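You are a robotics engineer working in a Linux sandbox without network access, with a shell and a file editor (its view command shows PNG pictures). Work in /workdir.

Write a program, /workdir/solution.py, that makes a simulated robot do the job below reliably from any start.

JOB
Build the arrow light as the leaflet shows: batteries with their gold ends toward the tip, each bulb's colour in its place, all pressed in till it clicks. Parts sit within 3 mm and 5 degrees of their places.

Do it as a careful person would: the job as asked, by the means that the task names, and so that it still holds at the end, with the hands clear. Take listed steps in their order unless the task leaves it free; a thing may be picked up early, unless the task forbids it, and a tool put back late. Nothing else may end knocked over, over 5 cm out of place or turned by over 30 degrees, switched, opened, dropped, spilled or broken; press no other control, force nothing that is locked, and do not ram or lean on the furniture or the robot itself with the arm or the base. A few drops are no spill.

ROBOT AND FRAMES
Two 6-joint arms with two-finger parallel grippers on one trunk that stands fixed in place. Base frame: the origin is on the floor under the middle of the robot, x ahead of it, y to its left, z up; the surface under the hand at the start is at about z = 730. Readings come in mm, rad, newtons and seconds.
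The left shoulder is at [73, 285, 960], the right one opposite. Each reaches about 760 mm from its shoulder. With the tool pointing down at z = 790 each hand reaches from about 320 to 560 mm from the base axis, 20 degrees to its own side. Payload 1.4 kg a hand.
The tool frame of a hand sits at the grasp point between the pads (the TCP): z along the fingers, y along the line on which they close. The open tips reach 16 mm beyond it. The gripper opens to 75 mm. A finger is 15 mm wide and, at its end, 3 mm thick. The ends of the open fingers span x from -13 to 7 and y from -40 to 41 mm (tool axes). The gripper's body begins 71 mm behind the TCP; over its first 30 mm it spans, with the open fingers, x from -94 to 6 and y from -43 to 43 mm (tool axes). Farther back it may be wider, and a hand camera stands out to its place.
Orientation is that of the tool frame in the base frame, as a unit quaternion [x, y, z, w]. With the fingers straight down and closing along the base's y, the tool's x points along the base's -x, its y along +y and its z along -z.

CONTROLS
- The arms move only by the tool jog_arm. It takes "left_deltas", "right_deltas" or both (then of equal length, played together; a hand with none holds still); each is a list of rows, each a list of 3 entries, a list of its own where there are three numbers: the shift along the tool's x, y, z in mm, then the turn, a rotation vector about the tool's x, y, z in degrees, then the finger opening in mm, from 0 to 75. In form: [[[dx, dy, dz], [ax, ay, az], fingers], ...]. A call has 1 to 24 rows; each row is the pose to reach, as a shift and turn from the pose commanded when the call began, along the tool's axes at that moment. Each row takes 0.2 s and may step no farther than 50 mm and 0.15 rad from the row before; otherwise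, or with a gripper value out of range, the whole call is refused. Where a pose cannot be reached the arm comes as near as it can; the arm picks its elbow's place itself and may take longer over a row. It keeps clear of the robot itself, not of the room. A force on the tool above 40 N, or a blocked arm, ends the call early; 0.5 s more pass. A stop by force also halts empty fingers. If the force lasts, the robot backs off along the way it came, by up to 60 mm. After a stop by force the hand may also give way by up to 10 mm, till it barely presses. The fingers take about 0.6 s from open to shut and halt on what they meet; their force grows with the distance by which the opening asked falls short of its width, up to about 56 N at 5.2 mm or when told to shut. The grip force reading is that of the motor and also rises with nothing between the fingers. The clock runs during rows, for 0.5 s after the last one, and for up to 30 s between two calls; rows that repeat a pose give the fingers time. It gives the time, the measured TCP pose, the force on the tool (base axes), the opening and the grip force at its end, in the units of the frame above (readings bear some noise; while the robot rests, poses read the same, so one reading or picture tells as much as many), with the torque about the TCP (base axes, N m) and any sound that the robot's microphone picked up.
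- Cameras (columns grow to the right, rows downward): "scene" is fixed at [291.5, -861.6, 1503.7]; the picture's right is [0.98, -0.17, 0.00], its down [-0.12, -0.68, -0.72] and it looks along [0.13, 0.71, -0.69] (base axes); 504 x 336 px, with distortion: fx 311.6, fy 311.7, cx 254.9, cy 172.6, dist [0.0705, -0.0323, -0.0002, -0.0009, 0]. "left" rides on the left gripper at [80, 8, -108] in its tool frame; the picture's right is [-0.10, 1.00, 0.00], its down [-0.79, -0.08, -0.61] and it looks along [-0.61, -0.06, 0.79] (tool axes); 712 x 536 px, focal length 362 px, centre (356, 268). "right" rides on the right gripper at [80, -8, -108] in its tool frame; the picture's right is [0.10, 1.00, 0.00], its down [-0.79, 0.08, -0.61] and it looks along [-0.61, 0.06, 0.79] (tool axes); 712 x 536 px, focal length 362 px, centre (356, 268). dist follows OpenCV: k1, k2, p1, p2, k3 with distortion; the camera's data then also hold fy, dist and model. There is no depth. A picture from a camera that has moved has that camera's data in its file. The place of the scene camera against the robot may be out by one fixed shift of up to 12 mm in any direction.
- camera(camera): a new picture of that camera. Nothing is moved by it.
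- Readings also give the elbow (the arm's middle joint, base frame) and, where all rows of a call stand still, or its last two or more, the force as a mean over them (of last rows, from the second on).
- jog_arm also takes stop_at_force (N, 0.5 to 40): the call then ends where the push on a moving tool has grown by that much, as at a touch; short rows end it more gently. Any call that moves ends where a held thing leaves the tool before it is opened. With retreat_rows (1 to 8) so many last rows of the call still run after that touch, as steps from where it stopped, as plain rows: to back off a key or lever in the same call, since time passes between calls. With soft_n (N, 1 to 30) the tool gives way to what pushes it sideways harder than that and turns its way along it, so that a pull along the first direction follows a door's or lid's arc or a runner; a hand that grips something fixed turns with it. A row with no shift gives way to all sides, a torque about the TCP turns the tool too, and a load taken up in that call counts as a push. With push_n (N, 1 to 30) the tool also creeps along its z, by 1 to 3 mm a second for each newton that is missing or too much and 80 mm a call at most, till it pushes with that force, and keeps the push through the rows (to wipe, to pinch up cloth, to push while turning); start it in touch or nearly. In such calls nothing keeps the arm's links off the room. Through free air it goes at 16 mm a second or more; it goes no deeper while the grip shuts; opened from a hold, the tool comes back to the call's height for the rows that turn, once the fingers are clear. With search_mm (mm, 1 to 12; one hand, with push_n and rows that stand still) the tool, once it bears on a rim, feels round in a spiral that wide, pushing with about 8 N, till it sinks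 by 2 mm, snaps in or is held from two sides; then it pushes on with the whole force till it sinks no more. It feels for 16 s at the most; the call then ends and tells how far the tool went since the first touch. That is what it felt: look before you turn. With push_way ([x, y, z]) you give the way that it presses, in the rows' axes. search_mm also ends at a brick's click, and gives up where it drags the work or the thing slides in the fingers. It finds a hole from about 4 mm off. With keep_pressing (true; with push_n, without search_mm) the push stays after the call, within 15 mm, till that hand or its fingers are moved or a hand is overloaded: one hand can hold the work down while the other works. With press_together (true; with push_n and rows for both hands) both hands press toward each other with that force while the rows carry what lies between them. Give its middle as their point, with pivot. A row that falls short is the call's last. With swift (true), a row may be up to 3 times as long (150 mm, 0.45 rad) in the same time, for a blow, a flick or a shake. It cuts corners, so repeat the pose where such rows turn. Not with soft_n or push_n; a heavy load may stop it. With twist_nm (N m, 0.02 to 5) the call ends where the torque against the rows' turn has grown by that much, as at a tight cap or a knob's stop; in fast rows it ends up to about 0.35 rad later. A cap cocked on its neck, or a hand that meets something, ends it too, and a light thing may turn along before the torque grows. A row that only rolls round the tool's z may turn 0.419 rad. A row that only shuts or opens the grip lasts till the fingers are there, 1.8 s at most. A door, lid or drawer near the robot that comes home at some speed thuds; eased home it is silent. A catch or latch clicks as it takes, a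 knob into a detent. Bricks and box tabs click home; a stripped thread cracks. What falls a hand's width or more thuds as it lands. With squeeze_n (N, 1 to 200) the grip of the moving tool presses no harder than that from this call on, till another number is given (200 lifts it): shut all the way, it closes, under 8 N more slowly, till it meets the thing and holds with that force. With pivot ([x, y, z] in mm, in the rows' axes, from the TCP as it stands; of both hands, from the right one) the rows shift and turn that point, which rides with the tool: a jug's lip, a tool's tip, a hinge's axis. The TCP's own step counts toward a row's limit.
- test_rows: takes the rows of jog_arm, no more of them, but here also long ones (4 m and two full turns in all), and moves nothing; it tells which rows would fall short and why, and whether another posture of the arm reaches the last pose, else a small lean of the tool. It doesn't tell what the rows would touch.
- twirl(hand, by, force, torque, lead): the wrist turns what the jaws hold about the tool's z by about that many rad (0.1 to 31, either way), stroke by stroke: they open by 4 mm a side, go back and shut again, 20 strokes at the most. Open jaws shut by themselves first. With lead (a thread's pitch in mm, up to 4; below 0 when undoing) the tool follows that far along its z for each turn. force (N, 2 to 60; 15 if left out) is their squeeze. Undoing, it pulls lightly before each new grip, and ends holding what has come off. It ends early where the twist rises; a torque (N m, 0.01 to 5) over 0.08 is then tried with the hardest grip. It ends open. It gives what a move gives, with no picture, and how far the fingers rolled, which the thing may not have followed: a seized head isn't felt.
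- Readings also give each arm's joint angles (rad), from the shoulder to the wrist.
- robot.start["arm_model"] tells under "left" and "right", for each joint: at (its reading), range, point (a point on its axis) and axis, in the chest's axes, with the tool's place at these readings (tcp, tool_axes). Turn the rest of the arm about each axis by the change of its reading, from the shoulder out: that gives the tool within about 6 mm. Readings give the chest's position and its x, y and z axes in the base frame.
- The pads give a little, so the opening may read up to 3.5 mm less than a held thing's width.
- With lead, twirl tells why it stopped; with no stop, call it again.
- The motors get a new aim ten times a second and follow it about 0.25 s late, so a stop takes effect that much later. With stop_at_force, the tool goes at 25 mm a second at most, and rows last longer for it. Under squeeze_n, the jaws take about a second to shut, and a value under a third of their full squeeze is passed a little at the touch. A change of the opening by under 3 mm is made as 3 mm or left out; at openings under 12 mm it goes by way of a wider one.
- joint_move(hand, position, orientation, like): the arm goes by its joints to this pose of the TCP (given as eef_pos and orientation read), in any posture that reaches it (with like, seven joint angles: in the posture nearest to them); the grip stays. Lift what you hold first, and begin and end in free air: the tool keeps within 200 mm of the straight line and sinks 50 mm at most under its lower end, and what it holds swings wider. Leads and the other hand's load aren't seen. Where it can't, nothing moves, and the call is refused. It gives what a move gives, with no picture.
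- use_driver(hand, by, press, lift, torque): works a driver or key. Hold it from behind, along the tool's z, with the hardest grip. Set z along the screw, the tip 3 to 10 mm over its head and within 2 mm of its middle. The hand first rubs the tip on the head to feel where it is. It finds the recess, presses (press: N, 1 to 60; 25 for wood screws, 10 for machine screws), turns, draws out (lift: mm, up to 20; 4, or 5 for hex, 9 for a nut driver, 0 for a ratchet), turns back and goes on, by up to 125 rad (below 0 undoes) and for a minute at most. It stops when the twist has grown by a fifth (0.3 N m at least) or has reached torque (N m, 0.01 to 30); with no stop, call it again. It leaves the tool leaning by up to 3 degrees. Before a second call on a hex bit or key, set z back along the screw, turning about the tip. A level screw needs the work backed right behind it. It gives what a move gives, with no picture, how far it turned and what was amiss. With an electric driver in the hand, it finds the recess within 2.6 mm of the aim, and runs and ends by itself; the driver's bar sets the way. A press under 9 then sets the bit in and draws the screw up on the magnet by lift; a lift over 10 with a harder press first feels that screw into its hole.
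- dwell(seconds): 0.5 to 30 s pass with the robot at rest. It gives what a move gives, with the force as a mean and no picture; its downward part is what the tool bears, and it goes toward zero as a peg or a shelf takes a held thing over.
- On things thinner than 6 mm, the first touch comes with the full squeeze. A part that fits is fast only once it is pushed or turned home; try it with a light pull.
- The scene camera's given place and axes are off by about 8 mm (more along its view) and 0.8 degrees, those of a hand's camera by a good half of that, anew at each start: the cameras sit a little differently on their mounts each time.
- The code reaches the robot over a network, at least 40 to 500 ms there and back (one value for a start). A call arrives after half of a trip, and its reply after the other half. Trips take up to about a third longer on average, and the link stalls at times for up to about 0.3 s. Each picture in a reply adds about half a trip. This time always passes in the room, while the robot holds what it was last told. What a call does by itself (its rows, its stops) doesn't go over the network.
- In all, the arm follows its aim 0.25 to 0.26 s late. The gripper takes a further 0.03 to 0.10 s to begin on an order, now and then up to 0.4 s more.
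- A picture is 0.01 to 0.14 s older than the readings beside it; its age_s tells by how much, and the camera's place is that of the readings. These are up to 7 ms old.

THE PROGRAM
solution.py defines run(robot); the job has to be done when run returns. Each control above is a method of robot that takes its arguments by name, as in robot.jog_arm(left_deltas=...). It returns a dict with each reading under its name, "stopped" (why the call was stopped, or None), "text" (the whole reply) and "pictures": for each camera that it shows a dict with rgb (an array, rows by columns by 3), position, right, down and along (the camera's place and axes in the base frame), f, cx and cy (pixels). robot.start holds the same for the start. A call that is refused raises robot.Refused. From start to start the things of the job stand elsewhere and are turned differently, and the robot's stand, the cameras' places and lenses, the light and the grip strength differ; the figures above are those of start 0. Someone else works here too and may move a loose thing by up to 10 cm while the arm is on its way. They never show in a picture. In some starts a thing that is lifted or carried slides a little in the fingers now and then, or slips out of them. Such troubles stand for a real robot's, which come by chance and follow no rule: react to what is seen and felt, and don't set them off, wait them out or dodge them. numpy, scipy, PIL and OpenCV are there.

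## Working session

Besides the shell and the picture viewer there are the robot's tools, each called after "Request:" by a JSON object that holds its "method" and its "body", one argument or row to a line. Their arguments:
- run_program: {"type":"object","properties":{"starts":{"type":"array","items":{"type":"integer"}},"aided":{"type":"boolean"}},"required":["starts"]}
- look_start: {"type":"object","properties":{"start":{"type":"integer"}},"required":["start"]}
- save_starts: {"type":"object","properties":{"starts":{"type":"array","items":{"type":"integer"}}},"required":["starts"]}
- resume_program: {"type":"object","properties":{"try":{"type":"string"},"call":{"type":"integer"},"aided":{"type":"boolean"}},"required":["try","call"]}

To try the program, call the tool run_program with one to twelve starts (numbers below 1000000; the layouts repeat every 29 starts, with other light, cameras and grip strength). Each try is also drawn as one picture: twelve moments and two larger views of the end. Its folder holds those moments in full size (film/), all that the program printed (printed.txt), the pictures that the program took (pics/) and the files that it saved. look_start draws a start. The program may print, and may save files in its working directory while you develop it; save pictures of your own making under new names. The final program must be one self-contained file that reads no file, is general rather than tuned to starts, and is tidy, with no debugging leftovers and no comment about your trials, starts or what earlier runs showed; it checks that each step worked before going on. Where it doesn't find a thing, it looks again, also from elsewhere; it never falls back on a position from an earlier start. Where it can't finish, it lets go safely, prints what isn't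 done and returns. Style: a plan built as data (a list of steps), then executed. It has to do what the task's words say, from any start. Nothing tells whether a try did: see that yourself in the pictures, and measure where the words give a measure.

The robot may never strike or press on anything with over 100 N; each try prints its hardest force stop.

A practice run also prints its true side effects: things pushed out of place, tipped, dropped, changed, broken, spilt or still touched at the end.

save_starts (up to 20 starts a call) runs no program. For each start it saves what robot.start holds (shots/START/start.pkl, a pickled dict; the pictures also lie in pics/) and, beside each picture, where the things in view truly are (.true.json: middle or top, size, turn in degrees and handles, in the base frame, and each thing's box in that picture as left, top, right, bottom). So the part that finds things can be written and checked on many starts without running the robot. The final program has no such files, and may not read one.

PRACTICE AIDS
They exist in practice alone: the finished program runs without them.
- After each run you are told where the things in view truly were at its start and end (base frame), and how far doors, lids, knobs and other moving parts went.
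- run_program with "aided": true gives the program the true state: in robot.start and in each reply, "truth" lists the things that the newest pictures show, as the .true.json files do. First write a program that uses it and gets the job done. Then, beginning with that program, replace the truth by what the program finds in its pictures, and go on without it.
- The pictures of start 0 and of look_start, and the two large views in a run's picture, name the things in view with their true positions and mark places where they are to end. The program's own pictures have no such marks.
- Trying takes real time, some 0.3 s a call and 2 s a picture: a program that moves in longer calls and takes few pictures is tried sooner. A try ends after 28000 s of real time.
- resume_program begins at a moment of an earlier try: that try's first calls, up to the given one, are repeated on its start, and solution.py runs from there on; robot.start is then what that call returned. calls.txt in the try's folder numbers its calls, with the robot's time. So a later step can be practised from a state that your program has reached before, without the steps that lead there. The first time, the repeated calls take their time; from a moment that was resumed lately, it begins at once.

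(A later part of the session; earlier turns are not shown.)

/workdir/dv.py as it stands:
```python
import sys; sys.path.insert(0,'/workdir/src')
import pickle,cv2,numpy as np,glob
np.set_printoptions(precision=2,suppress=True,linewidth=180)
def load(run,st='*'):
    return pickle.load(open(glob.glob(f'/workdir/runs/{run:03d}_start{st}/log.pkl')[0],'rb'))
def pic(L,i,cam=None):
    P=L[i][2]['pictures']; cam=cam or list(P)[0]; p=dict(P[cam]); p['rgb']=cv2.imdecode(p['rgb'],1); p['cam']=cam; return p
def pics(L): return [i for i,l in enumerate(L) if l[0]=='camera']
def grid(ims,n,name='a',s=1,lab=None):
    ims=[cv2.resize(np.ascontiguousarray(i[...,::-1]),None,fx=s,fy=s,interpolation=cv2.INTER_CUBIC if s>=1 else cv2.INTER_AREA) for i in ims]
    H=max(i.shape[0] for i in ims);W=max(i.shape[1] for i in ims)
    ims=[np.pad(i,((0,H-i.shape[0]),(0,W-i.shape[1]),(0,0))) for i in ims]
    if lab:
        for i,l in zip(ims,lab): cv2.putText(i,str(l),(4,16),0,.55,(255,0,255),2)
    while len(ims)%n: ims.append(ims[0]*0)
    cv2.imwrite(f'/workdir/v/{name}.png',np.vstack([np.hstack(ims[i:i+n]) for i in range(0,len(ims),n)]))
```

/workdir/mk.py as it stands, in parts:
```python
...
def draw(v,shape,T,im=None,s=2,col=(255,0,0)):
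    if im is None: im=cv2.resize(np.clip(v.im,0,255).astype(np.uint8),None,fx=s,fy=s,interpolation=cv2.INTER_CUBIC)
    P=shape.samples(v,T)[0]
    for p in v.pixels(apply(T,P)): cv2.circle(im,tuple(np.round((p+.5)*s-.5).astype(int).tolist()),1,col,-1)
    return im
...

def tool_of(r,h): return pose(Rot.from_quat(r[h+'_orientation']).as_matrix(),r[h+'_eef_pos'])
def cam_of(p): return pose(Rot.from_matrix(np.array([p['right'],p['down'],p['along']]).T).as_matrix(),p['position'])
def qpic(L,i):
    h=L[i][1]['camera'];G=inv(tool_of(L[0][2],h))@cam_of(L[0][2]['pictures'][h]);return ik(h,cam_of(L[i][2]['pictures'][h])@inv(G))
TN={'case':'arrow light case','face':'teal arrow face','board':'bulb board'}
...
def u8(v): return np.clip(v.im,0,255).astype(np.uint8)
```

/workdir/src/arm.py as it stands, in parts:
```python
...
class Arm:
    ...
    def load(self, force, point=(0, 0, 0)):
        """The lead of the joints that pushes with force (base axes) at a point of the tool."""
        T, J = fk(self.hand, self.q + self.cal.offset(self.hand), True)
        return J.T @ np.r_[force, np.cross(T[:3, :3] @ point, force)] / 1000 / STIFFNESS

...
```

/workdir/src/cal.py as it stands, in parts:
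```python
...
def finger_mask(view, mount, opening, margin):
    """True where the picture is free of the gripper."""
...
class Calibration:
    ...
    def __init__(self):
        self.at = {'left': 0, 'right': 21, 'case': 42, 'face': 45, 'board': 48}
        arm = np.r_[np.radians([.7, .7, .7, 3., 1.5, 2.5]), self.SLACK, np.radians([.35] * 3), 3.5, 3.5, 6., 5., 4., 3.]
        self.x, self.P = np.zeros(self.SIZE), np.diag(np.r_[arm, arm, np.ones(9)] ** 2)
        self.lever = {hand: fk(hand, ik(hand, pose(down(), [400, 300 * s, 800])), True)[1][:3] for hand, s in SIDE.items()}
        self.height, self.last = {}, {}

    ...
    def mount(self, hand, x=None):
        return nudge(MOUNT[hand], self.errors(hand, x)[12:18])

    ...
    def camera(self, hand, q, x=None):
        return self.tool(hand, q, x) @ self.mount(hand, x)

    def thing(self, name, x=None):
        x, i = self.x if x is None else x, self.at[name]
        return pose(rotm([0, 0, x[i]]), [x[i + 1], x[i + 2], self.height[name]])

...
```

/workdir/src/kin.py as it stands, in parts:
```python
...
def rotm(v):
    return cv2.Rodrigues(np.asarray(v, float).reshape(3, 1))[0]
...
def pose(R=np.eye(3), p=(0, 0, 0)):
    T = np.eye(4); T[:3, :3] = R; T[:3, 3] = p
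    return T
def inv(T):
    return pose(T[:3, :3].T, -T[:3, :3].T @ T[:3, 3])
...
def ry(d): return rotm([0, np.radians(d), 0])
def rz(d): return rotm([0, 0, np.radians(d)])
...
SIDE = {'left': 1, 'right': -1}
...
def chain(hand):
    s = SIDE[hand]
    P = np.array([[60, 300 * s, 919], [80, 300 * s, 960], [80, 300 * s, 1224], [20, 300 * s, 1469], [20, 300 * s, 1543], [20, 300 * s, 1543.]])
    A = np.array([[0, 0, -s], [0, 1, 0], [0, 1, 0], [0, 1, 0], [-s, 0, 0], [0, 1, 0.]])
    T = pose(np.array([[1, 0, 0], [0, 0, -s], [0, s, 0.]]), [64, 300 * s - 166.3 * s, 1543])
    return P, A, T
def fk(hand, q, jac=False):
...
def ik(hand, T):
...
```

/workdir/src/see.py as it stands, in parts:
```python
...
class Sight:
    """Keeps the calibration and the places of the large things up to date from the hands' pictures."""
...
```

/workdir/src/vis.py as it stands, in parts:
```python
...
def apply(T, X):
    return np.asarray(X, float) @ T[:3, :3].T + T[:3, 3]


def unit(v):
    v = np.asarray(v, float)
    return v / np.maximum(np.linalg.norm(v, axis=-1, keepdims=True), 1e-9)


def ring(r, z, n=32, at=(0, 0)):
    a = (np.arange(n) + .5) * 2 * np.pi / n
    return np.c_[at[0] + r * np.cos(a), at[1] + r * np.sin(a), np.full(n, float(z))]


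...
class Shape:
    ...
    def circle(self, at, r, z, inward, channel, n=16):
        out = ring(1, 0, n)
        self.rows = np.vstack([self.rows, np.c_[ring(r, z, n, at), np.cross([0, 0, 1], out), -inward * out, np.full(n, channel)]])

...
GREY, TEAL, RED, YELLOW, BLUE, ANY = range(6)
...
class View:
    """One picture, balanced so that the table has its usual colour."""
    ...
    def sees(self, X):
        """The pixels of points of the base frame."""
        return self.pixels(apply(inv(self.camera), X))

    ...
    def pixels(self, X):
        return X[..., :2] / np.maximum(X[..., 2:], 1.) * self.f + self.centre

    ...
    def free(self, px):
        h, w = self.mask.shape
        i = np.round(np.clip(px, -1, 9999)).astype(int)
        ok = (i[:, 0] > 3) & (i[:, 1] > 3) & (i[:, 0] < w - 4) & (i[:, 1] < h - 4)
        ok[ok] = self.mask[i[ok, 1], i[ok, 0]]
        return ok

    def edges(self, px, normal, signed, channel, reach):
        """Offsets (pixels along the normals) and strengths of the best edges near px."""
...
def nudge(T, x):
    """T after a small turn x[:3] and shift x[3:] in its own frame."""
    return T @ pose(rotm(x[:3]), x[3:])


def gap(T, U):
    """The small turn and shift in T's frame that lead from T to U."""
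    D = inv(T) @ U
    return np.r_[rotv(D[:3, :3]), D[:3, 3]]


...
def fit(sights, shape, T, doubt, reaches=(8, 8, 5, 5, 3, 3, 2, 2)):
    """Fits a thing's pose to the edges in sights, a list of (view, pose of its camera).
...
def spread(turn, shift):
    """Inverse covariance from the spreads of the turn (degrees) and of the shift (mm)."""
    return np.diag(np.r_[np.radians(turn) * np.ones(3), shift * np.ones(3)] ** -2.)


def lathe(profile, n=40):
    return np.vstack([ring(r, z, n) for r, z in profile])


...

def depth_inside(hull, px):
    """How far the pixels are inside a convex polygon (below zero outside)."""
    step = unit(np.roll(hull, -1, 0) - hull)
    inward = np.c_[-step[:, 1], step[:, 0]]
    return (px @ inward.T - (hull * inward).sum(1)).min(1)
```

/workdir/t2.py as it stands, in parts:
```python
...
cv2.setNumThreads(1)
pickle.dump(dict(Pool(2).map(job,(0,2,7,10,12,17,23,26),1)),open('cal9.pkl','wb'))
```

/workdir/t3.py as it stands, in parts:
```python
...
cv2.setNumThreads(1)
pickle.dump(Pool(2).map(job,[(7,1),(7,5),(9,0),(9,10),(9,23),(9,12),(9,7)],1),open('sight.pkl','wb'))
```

```bash
cd /workdir && python3 - <<'E'
s=open('src/cal.py').read().replace("3.5, 3.5, 6., 5., 4., 3.]","3.5, 3.5, 6., 2.5, 2., 2.]");open('src/cal.py','w').write(s)
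s=open('src/vis.py').read()
a=s.index("def lathe(");b=s.index("def depth_inside")
s=s[:a]+'''def lathe(profile, n=32):
    return np.vstack([ring(r, z, n) for r, z in profile])


class Body:
    """A thing that is seen by its silhouette: one or two convex parts as (points, channel, sign).

    sign tells whether the channel is higher (1) or lower (-1) inside; the second part lies below
    the level z = split and the first above it."""

    def __init__(self, parts, split=0.):
        self.parts, self.split = parts, split

    def hulls(self, view, T):
        out = []
        for P, _, _ in self.parts:
            px = view.pixels(apply(T, P))
            order = cv2.convexHull(px.astype(np.float32), returnPoints=False)[:, 0]
            out.append((P[order], px[order]))
        return out

    def samples(self, view, T):
        hulls, out = self.hulls(view, T), []
        front = int(inv(T)[2, 3] < self.split)
        for k, ((P, px), (_, channel, sign)) in enumerate(zip(hulls, self.parts)):
            step = np.roll(px, -1, 0) - px
            lengths = np.maximum(np.linalg.norm(step, axis=1), 1e-9)
            ends = np.cumsum(lengths)
            s = np.linspace(0, ends[-1], int(np.clip(ends[-1] / 3, 12, 120)), endpoint=False)
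            i = np.minimum(np.searchsorted(ends, s), len(P) - 1)
            Q = P[i] + (1 - (ends[i] - s) / lengths[i])[:, None] * (np.roll(P, -1, 0)[i] - P[i])
            at, inward = view.pixels(apply(T, Q)), unit(np.c_[-step[i, 1], step[i, 0]])
            ok, channels, signs = view.free(at), np.full(len(Q), channel), np.full(len(Q), sign)
            if len(hulls) > 1:
                depth = depth_inside(hulls[1 - k][1], at)
                over = (depth > 1.5) & (k == front)
                ok &= over | (depth < -1.5)
                channels[over], signs[over] = (channel, sign) if k == 0 else (self.parts[0][1], -self.parts[0][2])
            out.append((Q[ok], (inward * np.where(signs < 0, -1, 1)[:, None])[ok], signs[ok] != 0, channels[ok]))
        return tuple(np.concatenate(column) for column in zip(*out))

    def patch(self, view, T):
        """Where the picture should show each part."""
        image = np.zeros(view.mask.shape, np.uint8)
        layers = list(enumerate(self.hulls(view, T), 1))
        for k, (_, px) in layers[::1 if inv(T)[2, 3] < self.split else -1]:
            cv2.fillConvexPoly(image, np.round(np.clip(px, -2000, 2000) * 8).astype(np.int32), k, shift=3)
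        return image


def evidence(sights, shape, T, reach=2):
    """For each visible edge sample, how well an edge in the picture bears it out (0 to 1), and its point."""
    found = []
    for view, C in sights:
        P, normal, signed, channel = shape.samples(view, inv(C) @ T)
        if len(P):
            off, strength = view.edges(view.pixels(apply(inv(C) @ T, P)), normal, signed, channel, reach)
            found.append(np.c_[np.minimum(strength / 14, 1) * np.exp(-(off / reach) ** 2), P])
    found = np.vstack(found) if found else np.zeros((0, 4))
    return found[:, 0], found[:, 1:]


'''+s[b:]
open('src/vis.py','w').write(s)
E
cat > t5.py <<'E'
exec(open('mk.py').read())
C=pickle.load(open('cal9.pkl','rb'))
def views(st):
    L=load(9,st);S=Sight();S.cal.__dict__=C[st][0];S.white=C[st][1];V=[]
    for i,h,q,cam,tool in C[st][2]:
        v=View(pic(L,i),S.white[h]);v.hand=h;v.q=q;v.camera=cam;v.tool=tool;v.mask=finger_mask(v,S.cal.mount(h),75,4);V.append(v)
    tr=[]
    for l in L:
        for t in l[2].get('truth',[]):
            if not any(t['name']==o['name'] and np.linalg.norm(np.subtract(t['centre'],o['centre']))<6 for o in tr): tr.append(t)
    return S,V,tr
def crop(v,X,half=28,size=300,shape=None,T=None):
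    c=v.sees(X);s=size/2/(half*v.f/apply(inv(v.camera),X)[2]);M=np.array([[s,0,size/2-s*c[0]],[0,s,size/2-s*c[1]]])
    im=cv2.warpAffine(u8(v),M,(size,size),flags=cv2.INTER_CUBIC)
    if shape is not None:
        for p in v.sees(apply(T,shape.samples(v,inv(v.camera)@T)[0])): cv2.circle(im,tuple(np.round(M@[*p,1]).astype(int).tolist()),1,(0,255,0),-1)
    return im
E
cat > t0.py <<'E'
exec(open('t5.py').read())
GL=[(5.6,-5),(10.5,-2.5),(13,5),(13,13),(10.5,19.5),(5,22.8),(.5,23.5)]
ims=[]
for st in (0,2,17,23,26):
  S,V,tr=views(st)
  for t in tr:
    if 'push-in' not in t['name']: continue
    X=np.array(t['centre']);ch={'r':RED,'y':YELLOW,'b':BLUE}[t['name'][0]]
    vs=[v for v in V[12:] if v.free(v.sees(X[None]))[0] and np.linalg.norm(v.camera[:3,3]-X)<215]
    if len(vs)<2: continue
    B=Body([(lathe(GL),ch,1),(lathe([(4.4,-23.5),(5.6,-22.3),(5.6,-5)]),ANY,0)],-5);sg=[(v,v.camera) for v in vs]
    fs=[fit(sg,B,pose(rz(a)@ry(t['tilt']),X),spread(15,4),(10,8,5,5,3,3,2,2))[0] for a in range(0,360,20)]
    T=max(fs,key=lambda T:(evidence(sg,B,T)[0]-.4).sum());print(st,t['name'][:3],T[:3,3]-X,np.degrees(np.arccos(T[2,2])).round(),t['tilt'],evidence(sg,B,T)[0].mean().round(2))
    ims+=[crop(v,T[:3,3],shape=B,T=T) for v in vs[:2]]
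grid(ims[:24],6)
E
time python3 t0.py
```

```text
0 yel [ 1.09 -0.62  1.03] 89.0 90 0.82
0 red [ 0.55 -0.3   0.64] 75.0 75 0.84
0 yel [ 0.67 -0.61  1.62] 74.0 75 0.73
0 blu [ 1.95  0.39 -0.18] 74.0 75 0.81
0 yel [ 1.45 -0.16  0.28] 76.0 75 0.78
0 blu [ 1.07  0.69 -2.38] 75.0 75 0.41
2 yel [-0.32 -0.99  0.94] 97.0 95 0.73
2 blu [ 0.18 -0.62  0.99] 74.0 75 0.64
2 red [ 7.28 -3.39 -5.35] 67.0 66 0.69
2 blu [-0.46 -0.01  0.79] 95.0 93 0.83
2 yel [ 2.66  0.63 -0.56] 73.0 74 0.48
2 blu [-0.92 -1.48  1.27] 5.0 0 0.71
17 red [ 0.1  -0.46  0.83] 95.0 96 0.72
17 yel [-0.89 -1.28  1.89] 67.0 75 0.63
17 red [ 0.46 -0.59 -0.11] 3.0 0 0.74
17 yel [ 1.55 -0.23 -0.48] 93.0 96 0.67
17 blu [-6.45  2.85  1.14] 82.0 81 0.14
17 yel [0.43 0.13 0.29] 74.0 74 0.79
23 yel [2.16 0.07 1.08] 76.0 75 0.87
23 red [ 1.89 -0.14 -1.57] 65.0 74 0.54
23 blu [ 2.16 -0.64  0.57] 76.0 75 0.77
23 yel [1.53 0.24 1.67] 58.0 74 0.31
23 blu [ 2.18 -0.86  1.21] 79.0 75 0.37
26 yel [-0.1   0.19  0.02] 75.0 75 0.85
26 blu [0.72 0.36 1.87] 12.0 0 0.63
26 red [-0.68  0.74  0.77] 0.0 0 0.72
26 blu [-0.3   0.46  1.14] 73.0 75 0.79
26 red [-0.18  0.49 -0.34] 76.0 75 0.83
26 yel [-0.53 -0.11  1.04] 92.0 94 0.83
26 blu [-0.18  0.85 -0.33] 70.0 75 0.67
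real	0m13.115s
user	0m13.117s
sys	0m0.196s
```

View /workdir/v/a.png

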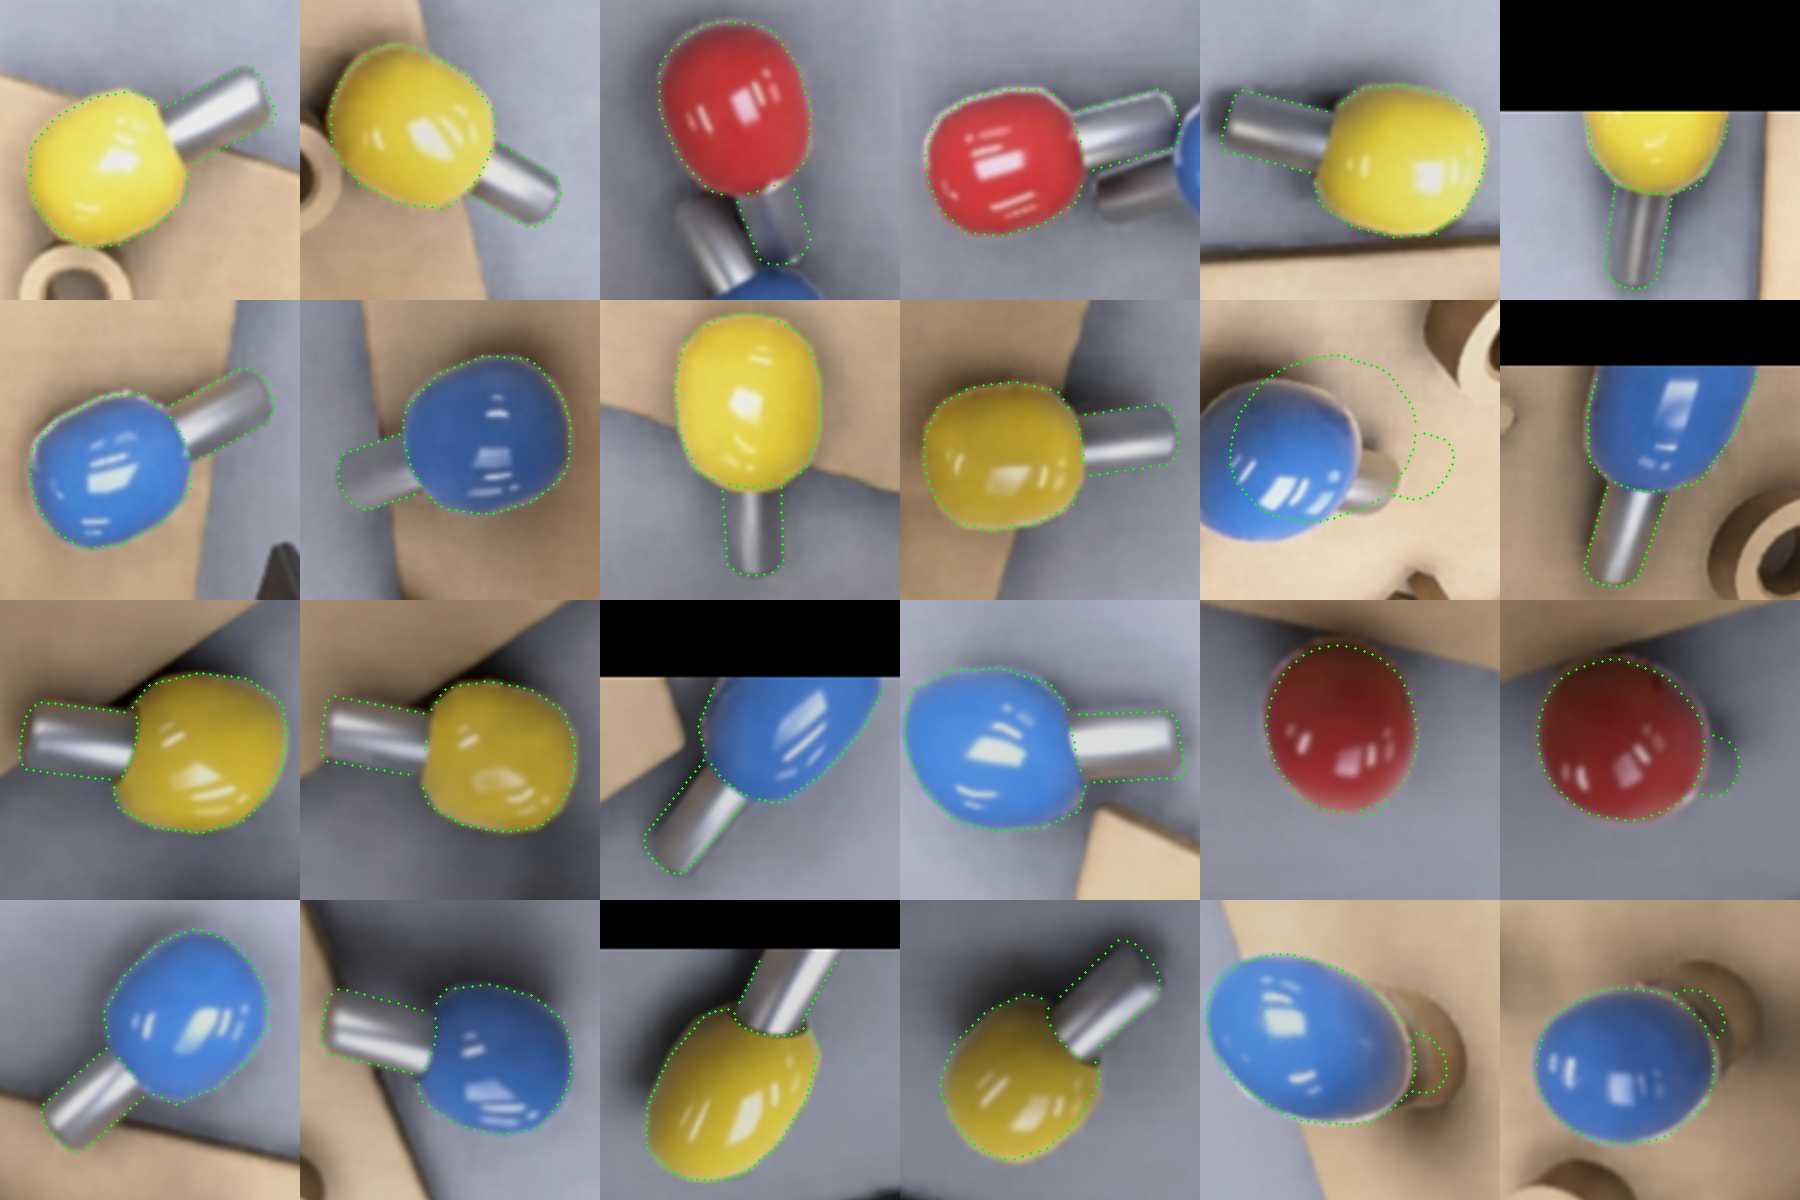

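```bash
cd /workdir && cat > t0.py <<'E'
exec(open('t5.py').read())
GL=np.array([(5.6,-5),(8.5,-4.6),(10.8,-2.3),(12.3,1.5),(13,5),(13,9),(13,13),(12,16.5),(10.5,19.5),(8,21.5),(5,22.8),(.5,23.5)])
ST=np.array([(4.4,-23.5),(5.6,-22.3),(5.6,-5)])
items=[]
def body(ch): return Body([(lathe(GL,48),ch,1),(lathe(ST),ANY,0)],-5)
for st in (0,2,7,12,17,23,26):
  S,V,tr=views(st)
  for t in tr:
    if 'push-in' not in t['name'] or t['tilt']<20: continue
    X=np.array(t['centre']);ch={'r':RED,'y':YELLOW,'b':BLUE}[t['name'][0]]
    vs=[v for v in V[12:] if v.free(v.sees(X[None]))[0] and np.linalg.norm(v.camera[:3,3]-X)<235]
    if len(vs)<2: continue
    B=body(ch);sg=[(v,v.camera) for v in vs]
    fs=[fit(sg,B,pose(rz(a)@ry(t['tilt']),X),spread(15,4),(10,8,5,5,3,3,2,2))[0] for a in range(0,360,30)]
    T=max(fs,key=lambda T:(evidence(sg,B,T)[0]-.4).sum())
    if evidence(sg,B,T)[0].mean()>.65:
        for v in vs: items.append([v,ch,T,T[:3,3].copy()])
    elif evidence(sg,B,T)[0].mean()<.5: print(st,X,[(V.index(v),np.round(fit([(v,v.camera)],B,T,spread(15,6),(14,14,10,8,5,5,3,2))[0][:3,3]-X).tolist()) for v in vs])
print(len(items))
for it in range(4):
    R=[]
    for item in items:
        v,ch,T,X=item;B=body(ch);d=unit(X-v.camera[:3,3])@T[:3,:3];D=spread(3,2);D[3:,3:]+=np.outer(d,d)*1e3
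        T=item[2]=fit([(v,v.camera)],B,T,D,(3,2,2))[0];M=inv(v.camera)@T
        P,n,sg,c=B.samples(v,M);off,stn=v.edges(v.pixels(apply(M,P)),n,sg,c,3);Z=apply(M,P)[:,2]
        R+=[(p[2],np.hypot(p[0],p[1]),-o*z/v.f,cc) for p,o,z,s,cc in zip(P,off,Z,stn,c) if s>10]
    R=np.array(R);G=R[R[:,3]!=ANY];nor=unit(np.c_[np.gradient(GL[:,1]),-np.gradient(GL[:,0])])
    k=np.argmin(np.hypot(G[:,1,None]-GL[:,0],G[:,0,None]-GL[:,1]),1);res=np.array([np.median(G[k==i,2]) if (k==i).sum()>10 else 0 for i in range(len(GL))]);res[0]=0
    GL=GL+nor*res[:,None];Sx=R[R[:,3]==ANY];print(res,np.median(Sx[Sx[:,0]>-21,2]).round(2),np.median(Sx[Sx[:,0]<-23,2]).round(2),[np.median(G[G[:,3]==c,2]).round(2) for c in (RED,YELLOW,BLUE)])
print(GL.round(1).tolist())
E
time python3 t0.py
```

```text
0 [ 513. -441.  750.] [(13, [-1.0, 2.0, -1.0]), (21, [0.0, 0.0, -5.0])]
2 [ 638. -222.  744.] [(18, [4.0, -5.0, -3.0]), (19, [4.0, -2.0, -3.0]), (22, [-1.0, -0.0, 2.0]), (23, [4.0, -5.0, -2.0])]
2 [ 631. -112.  741.] [(19, [3.0, 1.0, -2.0]), (22, [6.0, 2.0, -3.0]), (23, [7.0, -1.0, -3.0])]
7 [472.  35. 741.] [(14, [3.0, -0.0, -3.0]), (15, [2.0, 1.0, -1.0]), (21, [1.0, 4.0, -5.0])]
7 [ 591. -209.  750.] [(12, [4.0, 1.0, -7.0]), (13, [9.0, 5.0, -7.0])]
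12 [ 592. -168.  750.] [(12, [6.0, 1.0, -4.0]), (14, [5.0, 3.0, -2.0]), (15, [6.0, 1.0, -3.0])]
12 [ 533. -397.  744.] [(13, [3.0, -2.0, -1.0]), (18, [1.0, 1.0, -4.0]), (19, [1.0, -7.0, -10.0])]
12 [ 469. -369.  750.] [(18, [-0.0, 1.0, -3.0]), (19, [-4.0, -5.0, -7.0])]
17 [ 632. -365.  745.] [(20, [-6.0, -2.0, -0.0]), (21, [-3.0, 0.0, -2.0])]
23 [ 377. -200.  741.] [(18, [1.0, -2.0, 2.0]), (19, [-0.0, 3.0, -2.0])]
23 [ 333. -151.  741.] [(18, [2.0, -1.0, -7.0]), (19, [-4.0, 6.0, -6.0])]
23 [622. -58. 741.] [(22, [9.0, 5.0, -1.0]), (23, [10.0, 3.0, -3.0])]
23 [ 584. -321.  750.] [(12, [5.0, -0.0, -8.0]), (13, [8.0, 0.0, -4.0]), (14, [4.0, -4.0, -6.0]), (15, [6.0, -0.0, -1.0])]
55
[ 0.   -0.43 -0.47 -0.15 -0.14 -0.08 -0.25 -0.16 -0.32 -0.15 -0.05  0.01] -0.01 -0.05 [np.float64(-0.13), np.float64(-0.16), np.float64(-0.26)]
[ 0.   -0.16 -0.1  -0.09 -0.1  -0.1  -0.09 -0.05 -0.09 -0.02 -0.05 -0.  ] -0.0 -0.04 [np.float64(-0.03), np.float64(-0.06), np.float64(-0.12)]
[ 0.   -0.11 -0.03 -0.03 -0.03 -0.03 -0.03 -0.01 -0.03 -0.01 -0.02 -0.  ] -0.0 -0.02 [np.float64(0.01), np.float64(-0.01), np.float64(-0.08)]
[ 0.   -0.07 -0.02 -0.01 -0.01 -0.02 -0.02  0.   -0.01 -0.01 -0.02  0.  ] 0.0 -0.0 [np.float64(0.04), np.float64(0.0), np.float64(-0.06)]
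[[5.6, -5.0], [8.1, -3.9], [10.3, -2.0], [12.0, 1.6], [12.7, 5.0], [12.8, 9.0], [12.6, 12.9], [11.8, 16.4], [10.1, 19.2], [7.9, 21.3], [5.0, 22.7], [0.5, 23.5]]
real	0m15.459s
user	0m15.304s
sys	0m0.302s
```

```bash
cd /workdir && cat > t0.py <<'E'
exec(open('t5.py').read())
ims=[]
for st,k in ((0,21),(0,13),(12,19),(23,19),(23,22),(7,13)):
  S,V,tr=views(st);v=V[k];C0=S.cal.tool('right',v.q);x=S.cal.x.copy();x[27:33]=0;C1=S.cal.camera('right',v.q,x);print(st,k,gap(C1,v.camera)*[57,57,57,1,1,1],np.degrees(v.q).round())
  im=draw(v,LARGE['board'][0],inv(v.camera)@S.cal.thing('board'),s=1);im=draw(v,LARGE['board'][0],inv(C1)@S.cal.thing('board'),im,s=1,col=(0,160,0));ims.append(im[:400])
grid(ims,3,'a',.9)
E
python3 t0.py
```

```text
0 21 [-0.14  0.59  0.59  2.51 -1.22 -0.61] [ -3.  59.  55.  58.  91. -83.]
0 13 [0.26 0.05 0.01 0.15 0.03 0.31] [-27.  65.  39.  57.  74. -33.]
12 19 [ 0.15  0.03  0.    0.14  0.47 -0.34] [-19.  59.  52.  69.  90.  83.]
23 19 [ 0.05  0.01 -0.01 -0.18  0.06  0.1 ] [ 40.  19. 121.  41.  90. -79.]
23 22 [-0.04  0.08  0.02  0.4   0.26  0.03] [25. 61. 52. 38. 90.  1.]
7 13 [-0.02  0.12  0.14  0.01  0.22 -0.67] [ 9. 58. 56. 58. 90.  1.]
```

View /workdir/v/a.png

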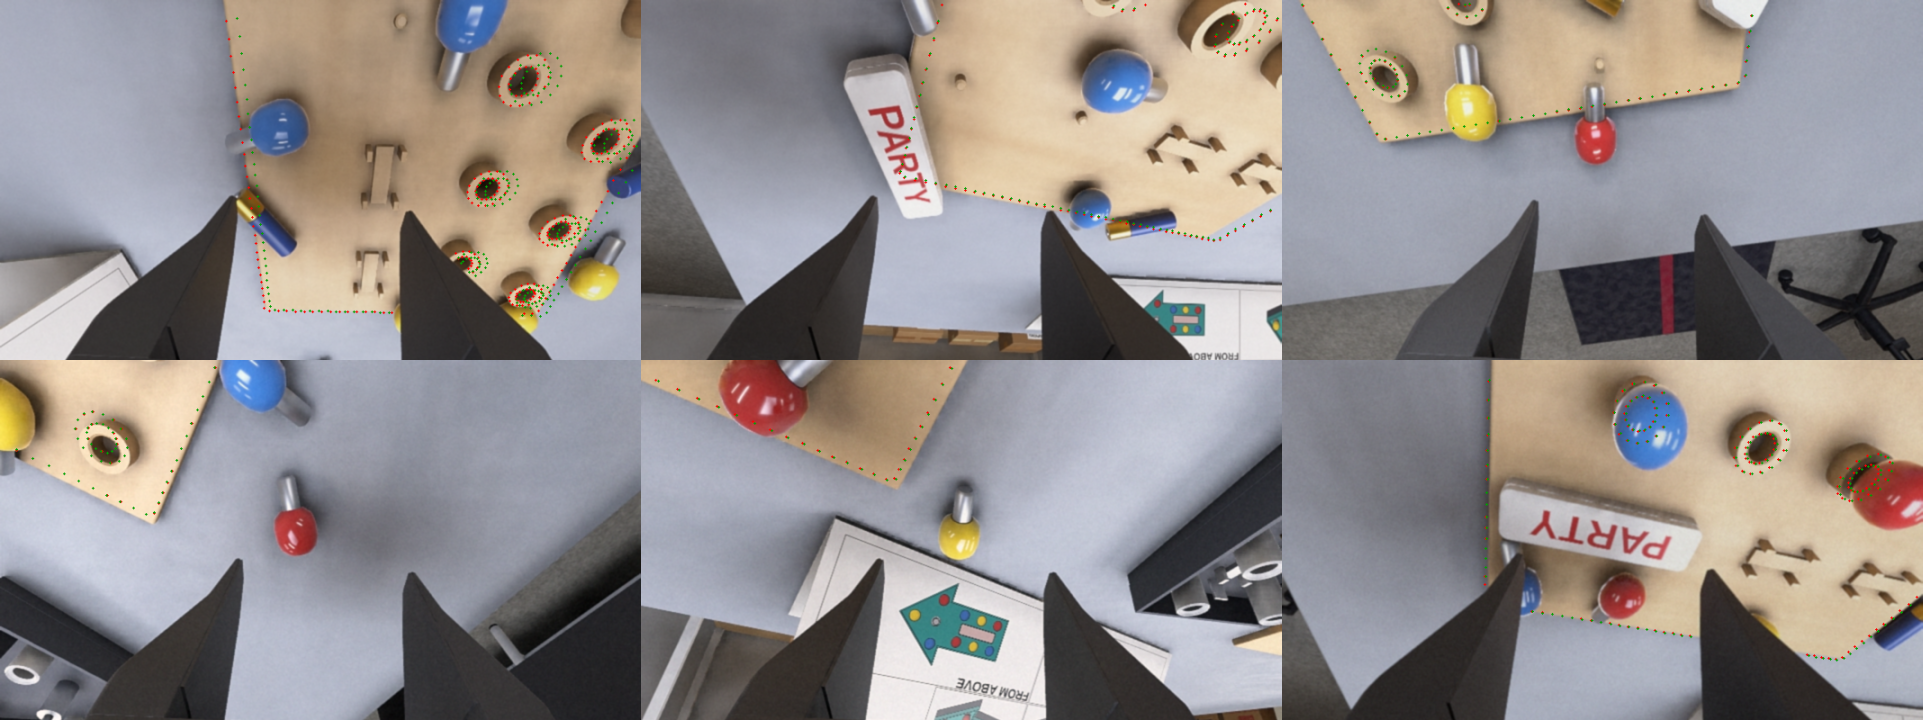

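```bash
cd /workdir && cat > t4.py <<'E'
exec(open('mk.py').read())
D=pickle.load(open('sight.pkl','rb'))
def feats(h,q):
    P,A,T0=chain(h);T=np.eye(4);ps=[];ax=[]
    for p,a,v in zip(P,A,q):
        ps.append(apply(T,p));ax.append(T[:3,:3]@a);R=rotm(a*v);T=T@pose(R,p-R@p)
    T=T@T0;g=apply(T,[-30,0,-100])
    tau=lambda j,X:np.cross(X-ps[j],[0,0,-1])@ax[j]/100
    return {(1,'el'):tau(1,ps[2]),(1,'wr'):tau(1,ps[3]),(1,'g'):tau(1,g),(2,'wr'):tau(2,ps[3]),(2,'g'):tau(2,g),(3,'g'):tau(3,g),(4,'g'):tau(4,g),(5,'g'):tau(5,g),
      (3,'s'):np.tanh(tau(3,g)*8),(4,'s'):np.tanh(tau(4,g)*8),(5,'s'):np.tanh(tau(5,g)*30),**{(j,'q'):q[j] for j in range(6)},**{(j,'qq'):q[j]**2 for j in range(6)}}
rows=[];blocks=0
for a,rec,tr,M in D:
  Ls=load(*a);I=pics(Ls);Q={};last={}
  for i in I:
    h=Ls[i][1]['camera'];q=qpic(Ls,i);r=[l[2] for l in Ls[:i] if h+'_orientation' in l[2]];qs=[ik(h,tool_of(x,h)) for x in r[-3:]];w=np.zeros(6)
    for u,v in zip(qs,qs[1:]): w=np.where(np.abs(v-u)>.006,np.sign(v-u),w)
    Q[h,tuple(q.round(3))]=w
  for h in SIDE:
    R=[(np.array(k[1]),k[2],v[0]) for k,v in rec.items() if k[0]==h]
    if len(R)<10: continue
    names=sorted({r[1] for r in R});x=np.zeros(21)
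    def res(x,q,n,seen,dq=0):
        t=tr[TN[n]];k=9+3*names.index(n);T=pose(rz(t['yaw']+x[k]),[t['centre'][0]+x[k+1],t['centre'][1]+x[k+2],LARGE[n][1]])
        F=pose(np.eye(3),x[6:9])@fk(h,q+x[:6]+dq);d=gap(F@M[h]@pose(rotm(x[15:18]),x[18:21]),T@inv(seen));return np.r_[d[:3]*57.3/.2,d[3:]/1.]
    from scipy.optimize import least_squares
    pr=np.r_[[.1]*6,[30]*3,[.5,.6,.6]*2,[.005]*3,[.5]*3]
    x=least_squares(lambda x:np.concatenate([x/pr]+[res(x,*r) for r in R]),x,loss='soft_l1').x
    for r in R:
        e=res(x,*r);Jx=np.array([res(x+1e-5*np.eye(21)[i],*r)-e for i in range(21)]).T/1e-5
        f=feats(h,r[0]);w=Q.get((h,tuple(r[0].round(3))),np.zeros(6));f.update({(j,'w'):w[j] for j in range(6)});rows.append((blocks,e,Jx,f,x/pr,pr))
    blocks+=1
def solve(keys):
    n=len(keys);A=[];b=[]
    for k,e,Jx,f,x0,pr in rows:
        a=np.zeros((6,n+21*blocks));a[:,n+21*k:n+21*k+21]=Jx
        for i,key in enumerate(keys): a[:,i]=Jx[:,key[0]]*f[key]/1000
        A.append(a);b.append(-e)
    m=6*len(rows)
    for k in range(blocks):
        r=[r for r in rows if r[0]==k][0];a=np.zeros((21,n+21*blocks));a[:,n+21*k:n+21*k+21]=np.diag(1/r[5]);A.append(a);b.append(-r[4])
    A=np.vstack(A);b=np.concatenate(b);w=np.ones(len(b))
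    for _ in range(3):
        x=np.linalg.solve((A.T*w)@A+1e-9*np.eye(A.shape[1]),(A.T*w)@b);e=A@x-b;w=1/np.sqrt(1+(e/1.5)**2)
    return (np.sqrt(1+e[:m]**2)-1).mean(),x[:n],np.sqrt((e[:m].reshape(-1,6)**2).mean(0))
keys=[];print(len(rows),solve([]))
for it in range(8):
    c=min([k for k in rows[0][3] if k not in keys],key=lambda k:solve(keys+[k])[0]);keys.append(c);r=solve(keys);print(c,round(r[0],3),r[1],r[2])
E
time python3 t4.py
```

```text
235 (np.float64(0.45650203742666734), array([], dtype=float64), array([1.37, 1.1 , 1.35, 1.  , 1.29, 1.1 ]))
(2, 'g') 0.419 [9.83] [1.23 1.06 1.32 0.95 1.27 1.05]
(0, 'w') 0.405 [ 9.79 -1.33] [1.22 1.07 1.24 0.93 1.22 1.06]
(3, 'w') 0.399 [ 9.89 -1.33 -1.27] [1.17 1.04 1.23 0.93 1.22 1.07]
(5, 'w') 0.393 [ 9.69 -1.32 -1.26 -1.26] [1.17 1.02 1.18 0.94 1.22 1.07]
(4, 'w') 0.39 [ 9.63 -1.37 -1.27 -1.26 -0.96] [1.19 0.99 1.16 0.94 1.22 1.07]
(1, 'g') 0.387 [ 8.99 -1.36 -1.46 -1.22 -1.    1.24] [1.18 0.99 1.16 0.93 1.22 1.07]
(3, 's') 0.382 [ 5.79 -1.33 -1.33 -1.25 -0.97  1.5   1.8 ] [1.15 0.98 1.16 0.92 1.21 1.08]
(1, 'w') 0.379 [ 5.82 -1.31 -1.14 -1.26 -0.97  1.91  1.69 -0.73] [1.15 0.98 1.15 0.93 1.2  1.06]
real	0m24.105s
user	0m27.308s
sys	0m0.140s
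```

```bash
cd /workdir && cat > t0.py <<'E'
exec(open('t5.py').read())
ims=[]
def rect(v,T,hx,hy,s=8):
    g=np.stack(np.meshgrid(np.arange(-hx,hx,1/s),np.arange(hy,-hy,-1/s)),-1);px=v.sees(apply(T,np.dstack([g,0*g[...,0]]))).astype(np.float32)
    im=cv2.remap(u8(v),px[...,0],px[...,1],cv2.INTER_CUBIC)
    for x in range(-hx//10*10,hx,10): im[:8,max(0,(x+hx)*s)]=(0,0,255)
    for y in range(-10,11,5): im[(hy-y)*s,:8]=(0,0,255)
    return im
def rbox(hx,hy,r,z): return np.vstack([ring(r,z,16,(a*(hx-r),b*(hy-r))) for a in (-1,1) for b in (-1,1)])
PL=Body([(np.vstack([rbox(52,14,5,-5.5),rbox(52,14,5,5.5),rbox(50.5,12.5,3.5,-7),rbox(50.5,12.5,3.5,7)]),ANY,0)])
BT=Body([(lathe([(7,10),(7,24)]),YELLOW,1),(lathe([(7,-25),(7,10)]),BLUE,1)],10)
KN=Body([(lathe([(11,-10),(11,9),(10,10)]),GREY,-1)]);cr=[]
for st in (2,7,23,26):
  S,V,tr=views(st)
  for t in tr:
    X=np.array(t['centre']);vs=sorted([v for v in V if v.free(v.sees(X[None]))[0] and np.linalg.norm(v.camera[:3,3]-X)<(240 if 'knob' not in t['name'] else 400)],key=lambda v:v.sees(X)[1])
    if 'plaque' in t['name'] and vs:
        v=vs[0];T=fit([(v,v.camera)],PL,pose(rz(t['yaw']),X),spread(2,4),(10,8,5,5,3,3,2,2))[0];print(T[:3,3]-X);ims.append(rect(v,nudge(T,[0,0,0,0,0,7]),58,18));cr.append(crop(v,X,58,shape=PL,T=T))
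    if 'batt' in t['name'] and vs:
        v=vs[0];T=fit([(v,v.camera)],BT,pose(rz(t['yaw'])@ry(90),X),spread(6,4),(10,8,5,5,3,3,2,2))[0];print('b',T[:3,3]-X,t['tilt']);cr.append(crop(v,X,30,shape=BT,T=T))
    if 'knob' in t['name'] and vs:
        v=vs[0];T=fit([(v,v.camera)],KN,pose(np.eye(3),X),spread(1,4),(10,8,5,5,3,3,2,2))[0];print('k',T[:3,3]-X);cr.append(crop(v,X,22,shape=KN,T=T))
grid(ims,2,'a');grid(cr[:12],6,'b')
a,b=cv2.imread('v/a.png'),cv2.imread('v/b.png');cv2.imwrite('v/a.png',np.vstack([a[:,:1856],np.pad(b,((0,0),(0,56),(0,0)))]))
E
python3 t0.py
```

```text
[-1.33 -1.01  2.83]
k [ 3.22  1.63 -1.83]
b [-0.39  0.16  1.35] 0
b [-0.27 -0.92 -0.71] 0
[2.2  0.32 2.7 ]
[ -0.35  -9.59 -10.85]
k [ 0.03  3.92 -3.69]
b [ 2.61 -0.94  0.67] 0
b [ 4.61 -5.25 -2.34] 0
[  3.29  -3.76 -12.8 ]
k [ 2.42  3.68 -3.38]
b [-1.14 -0.58  2.12] 0
```

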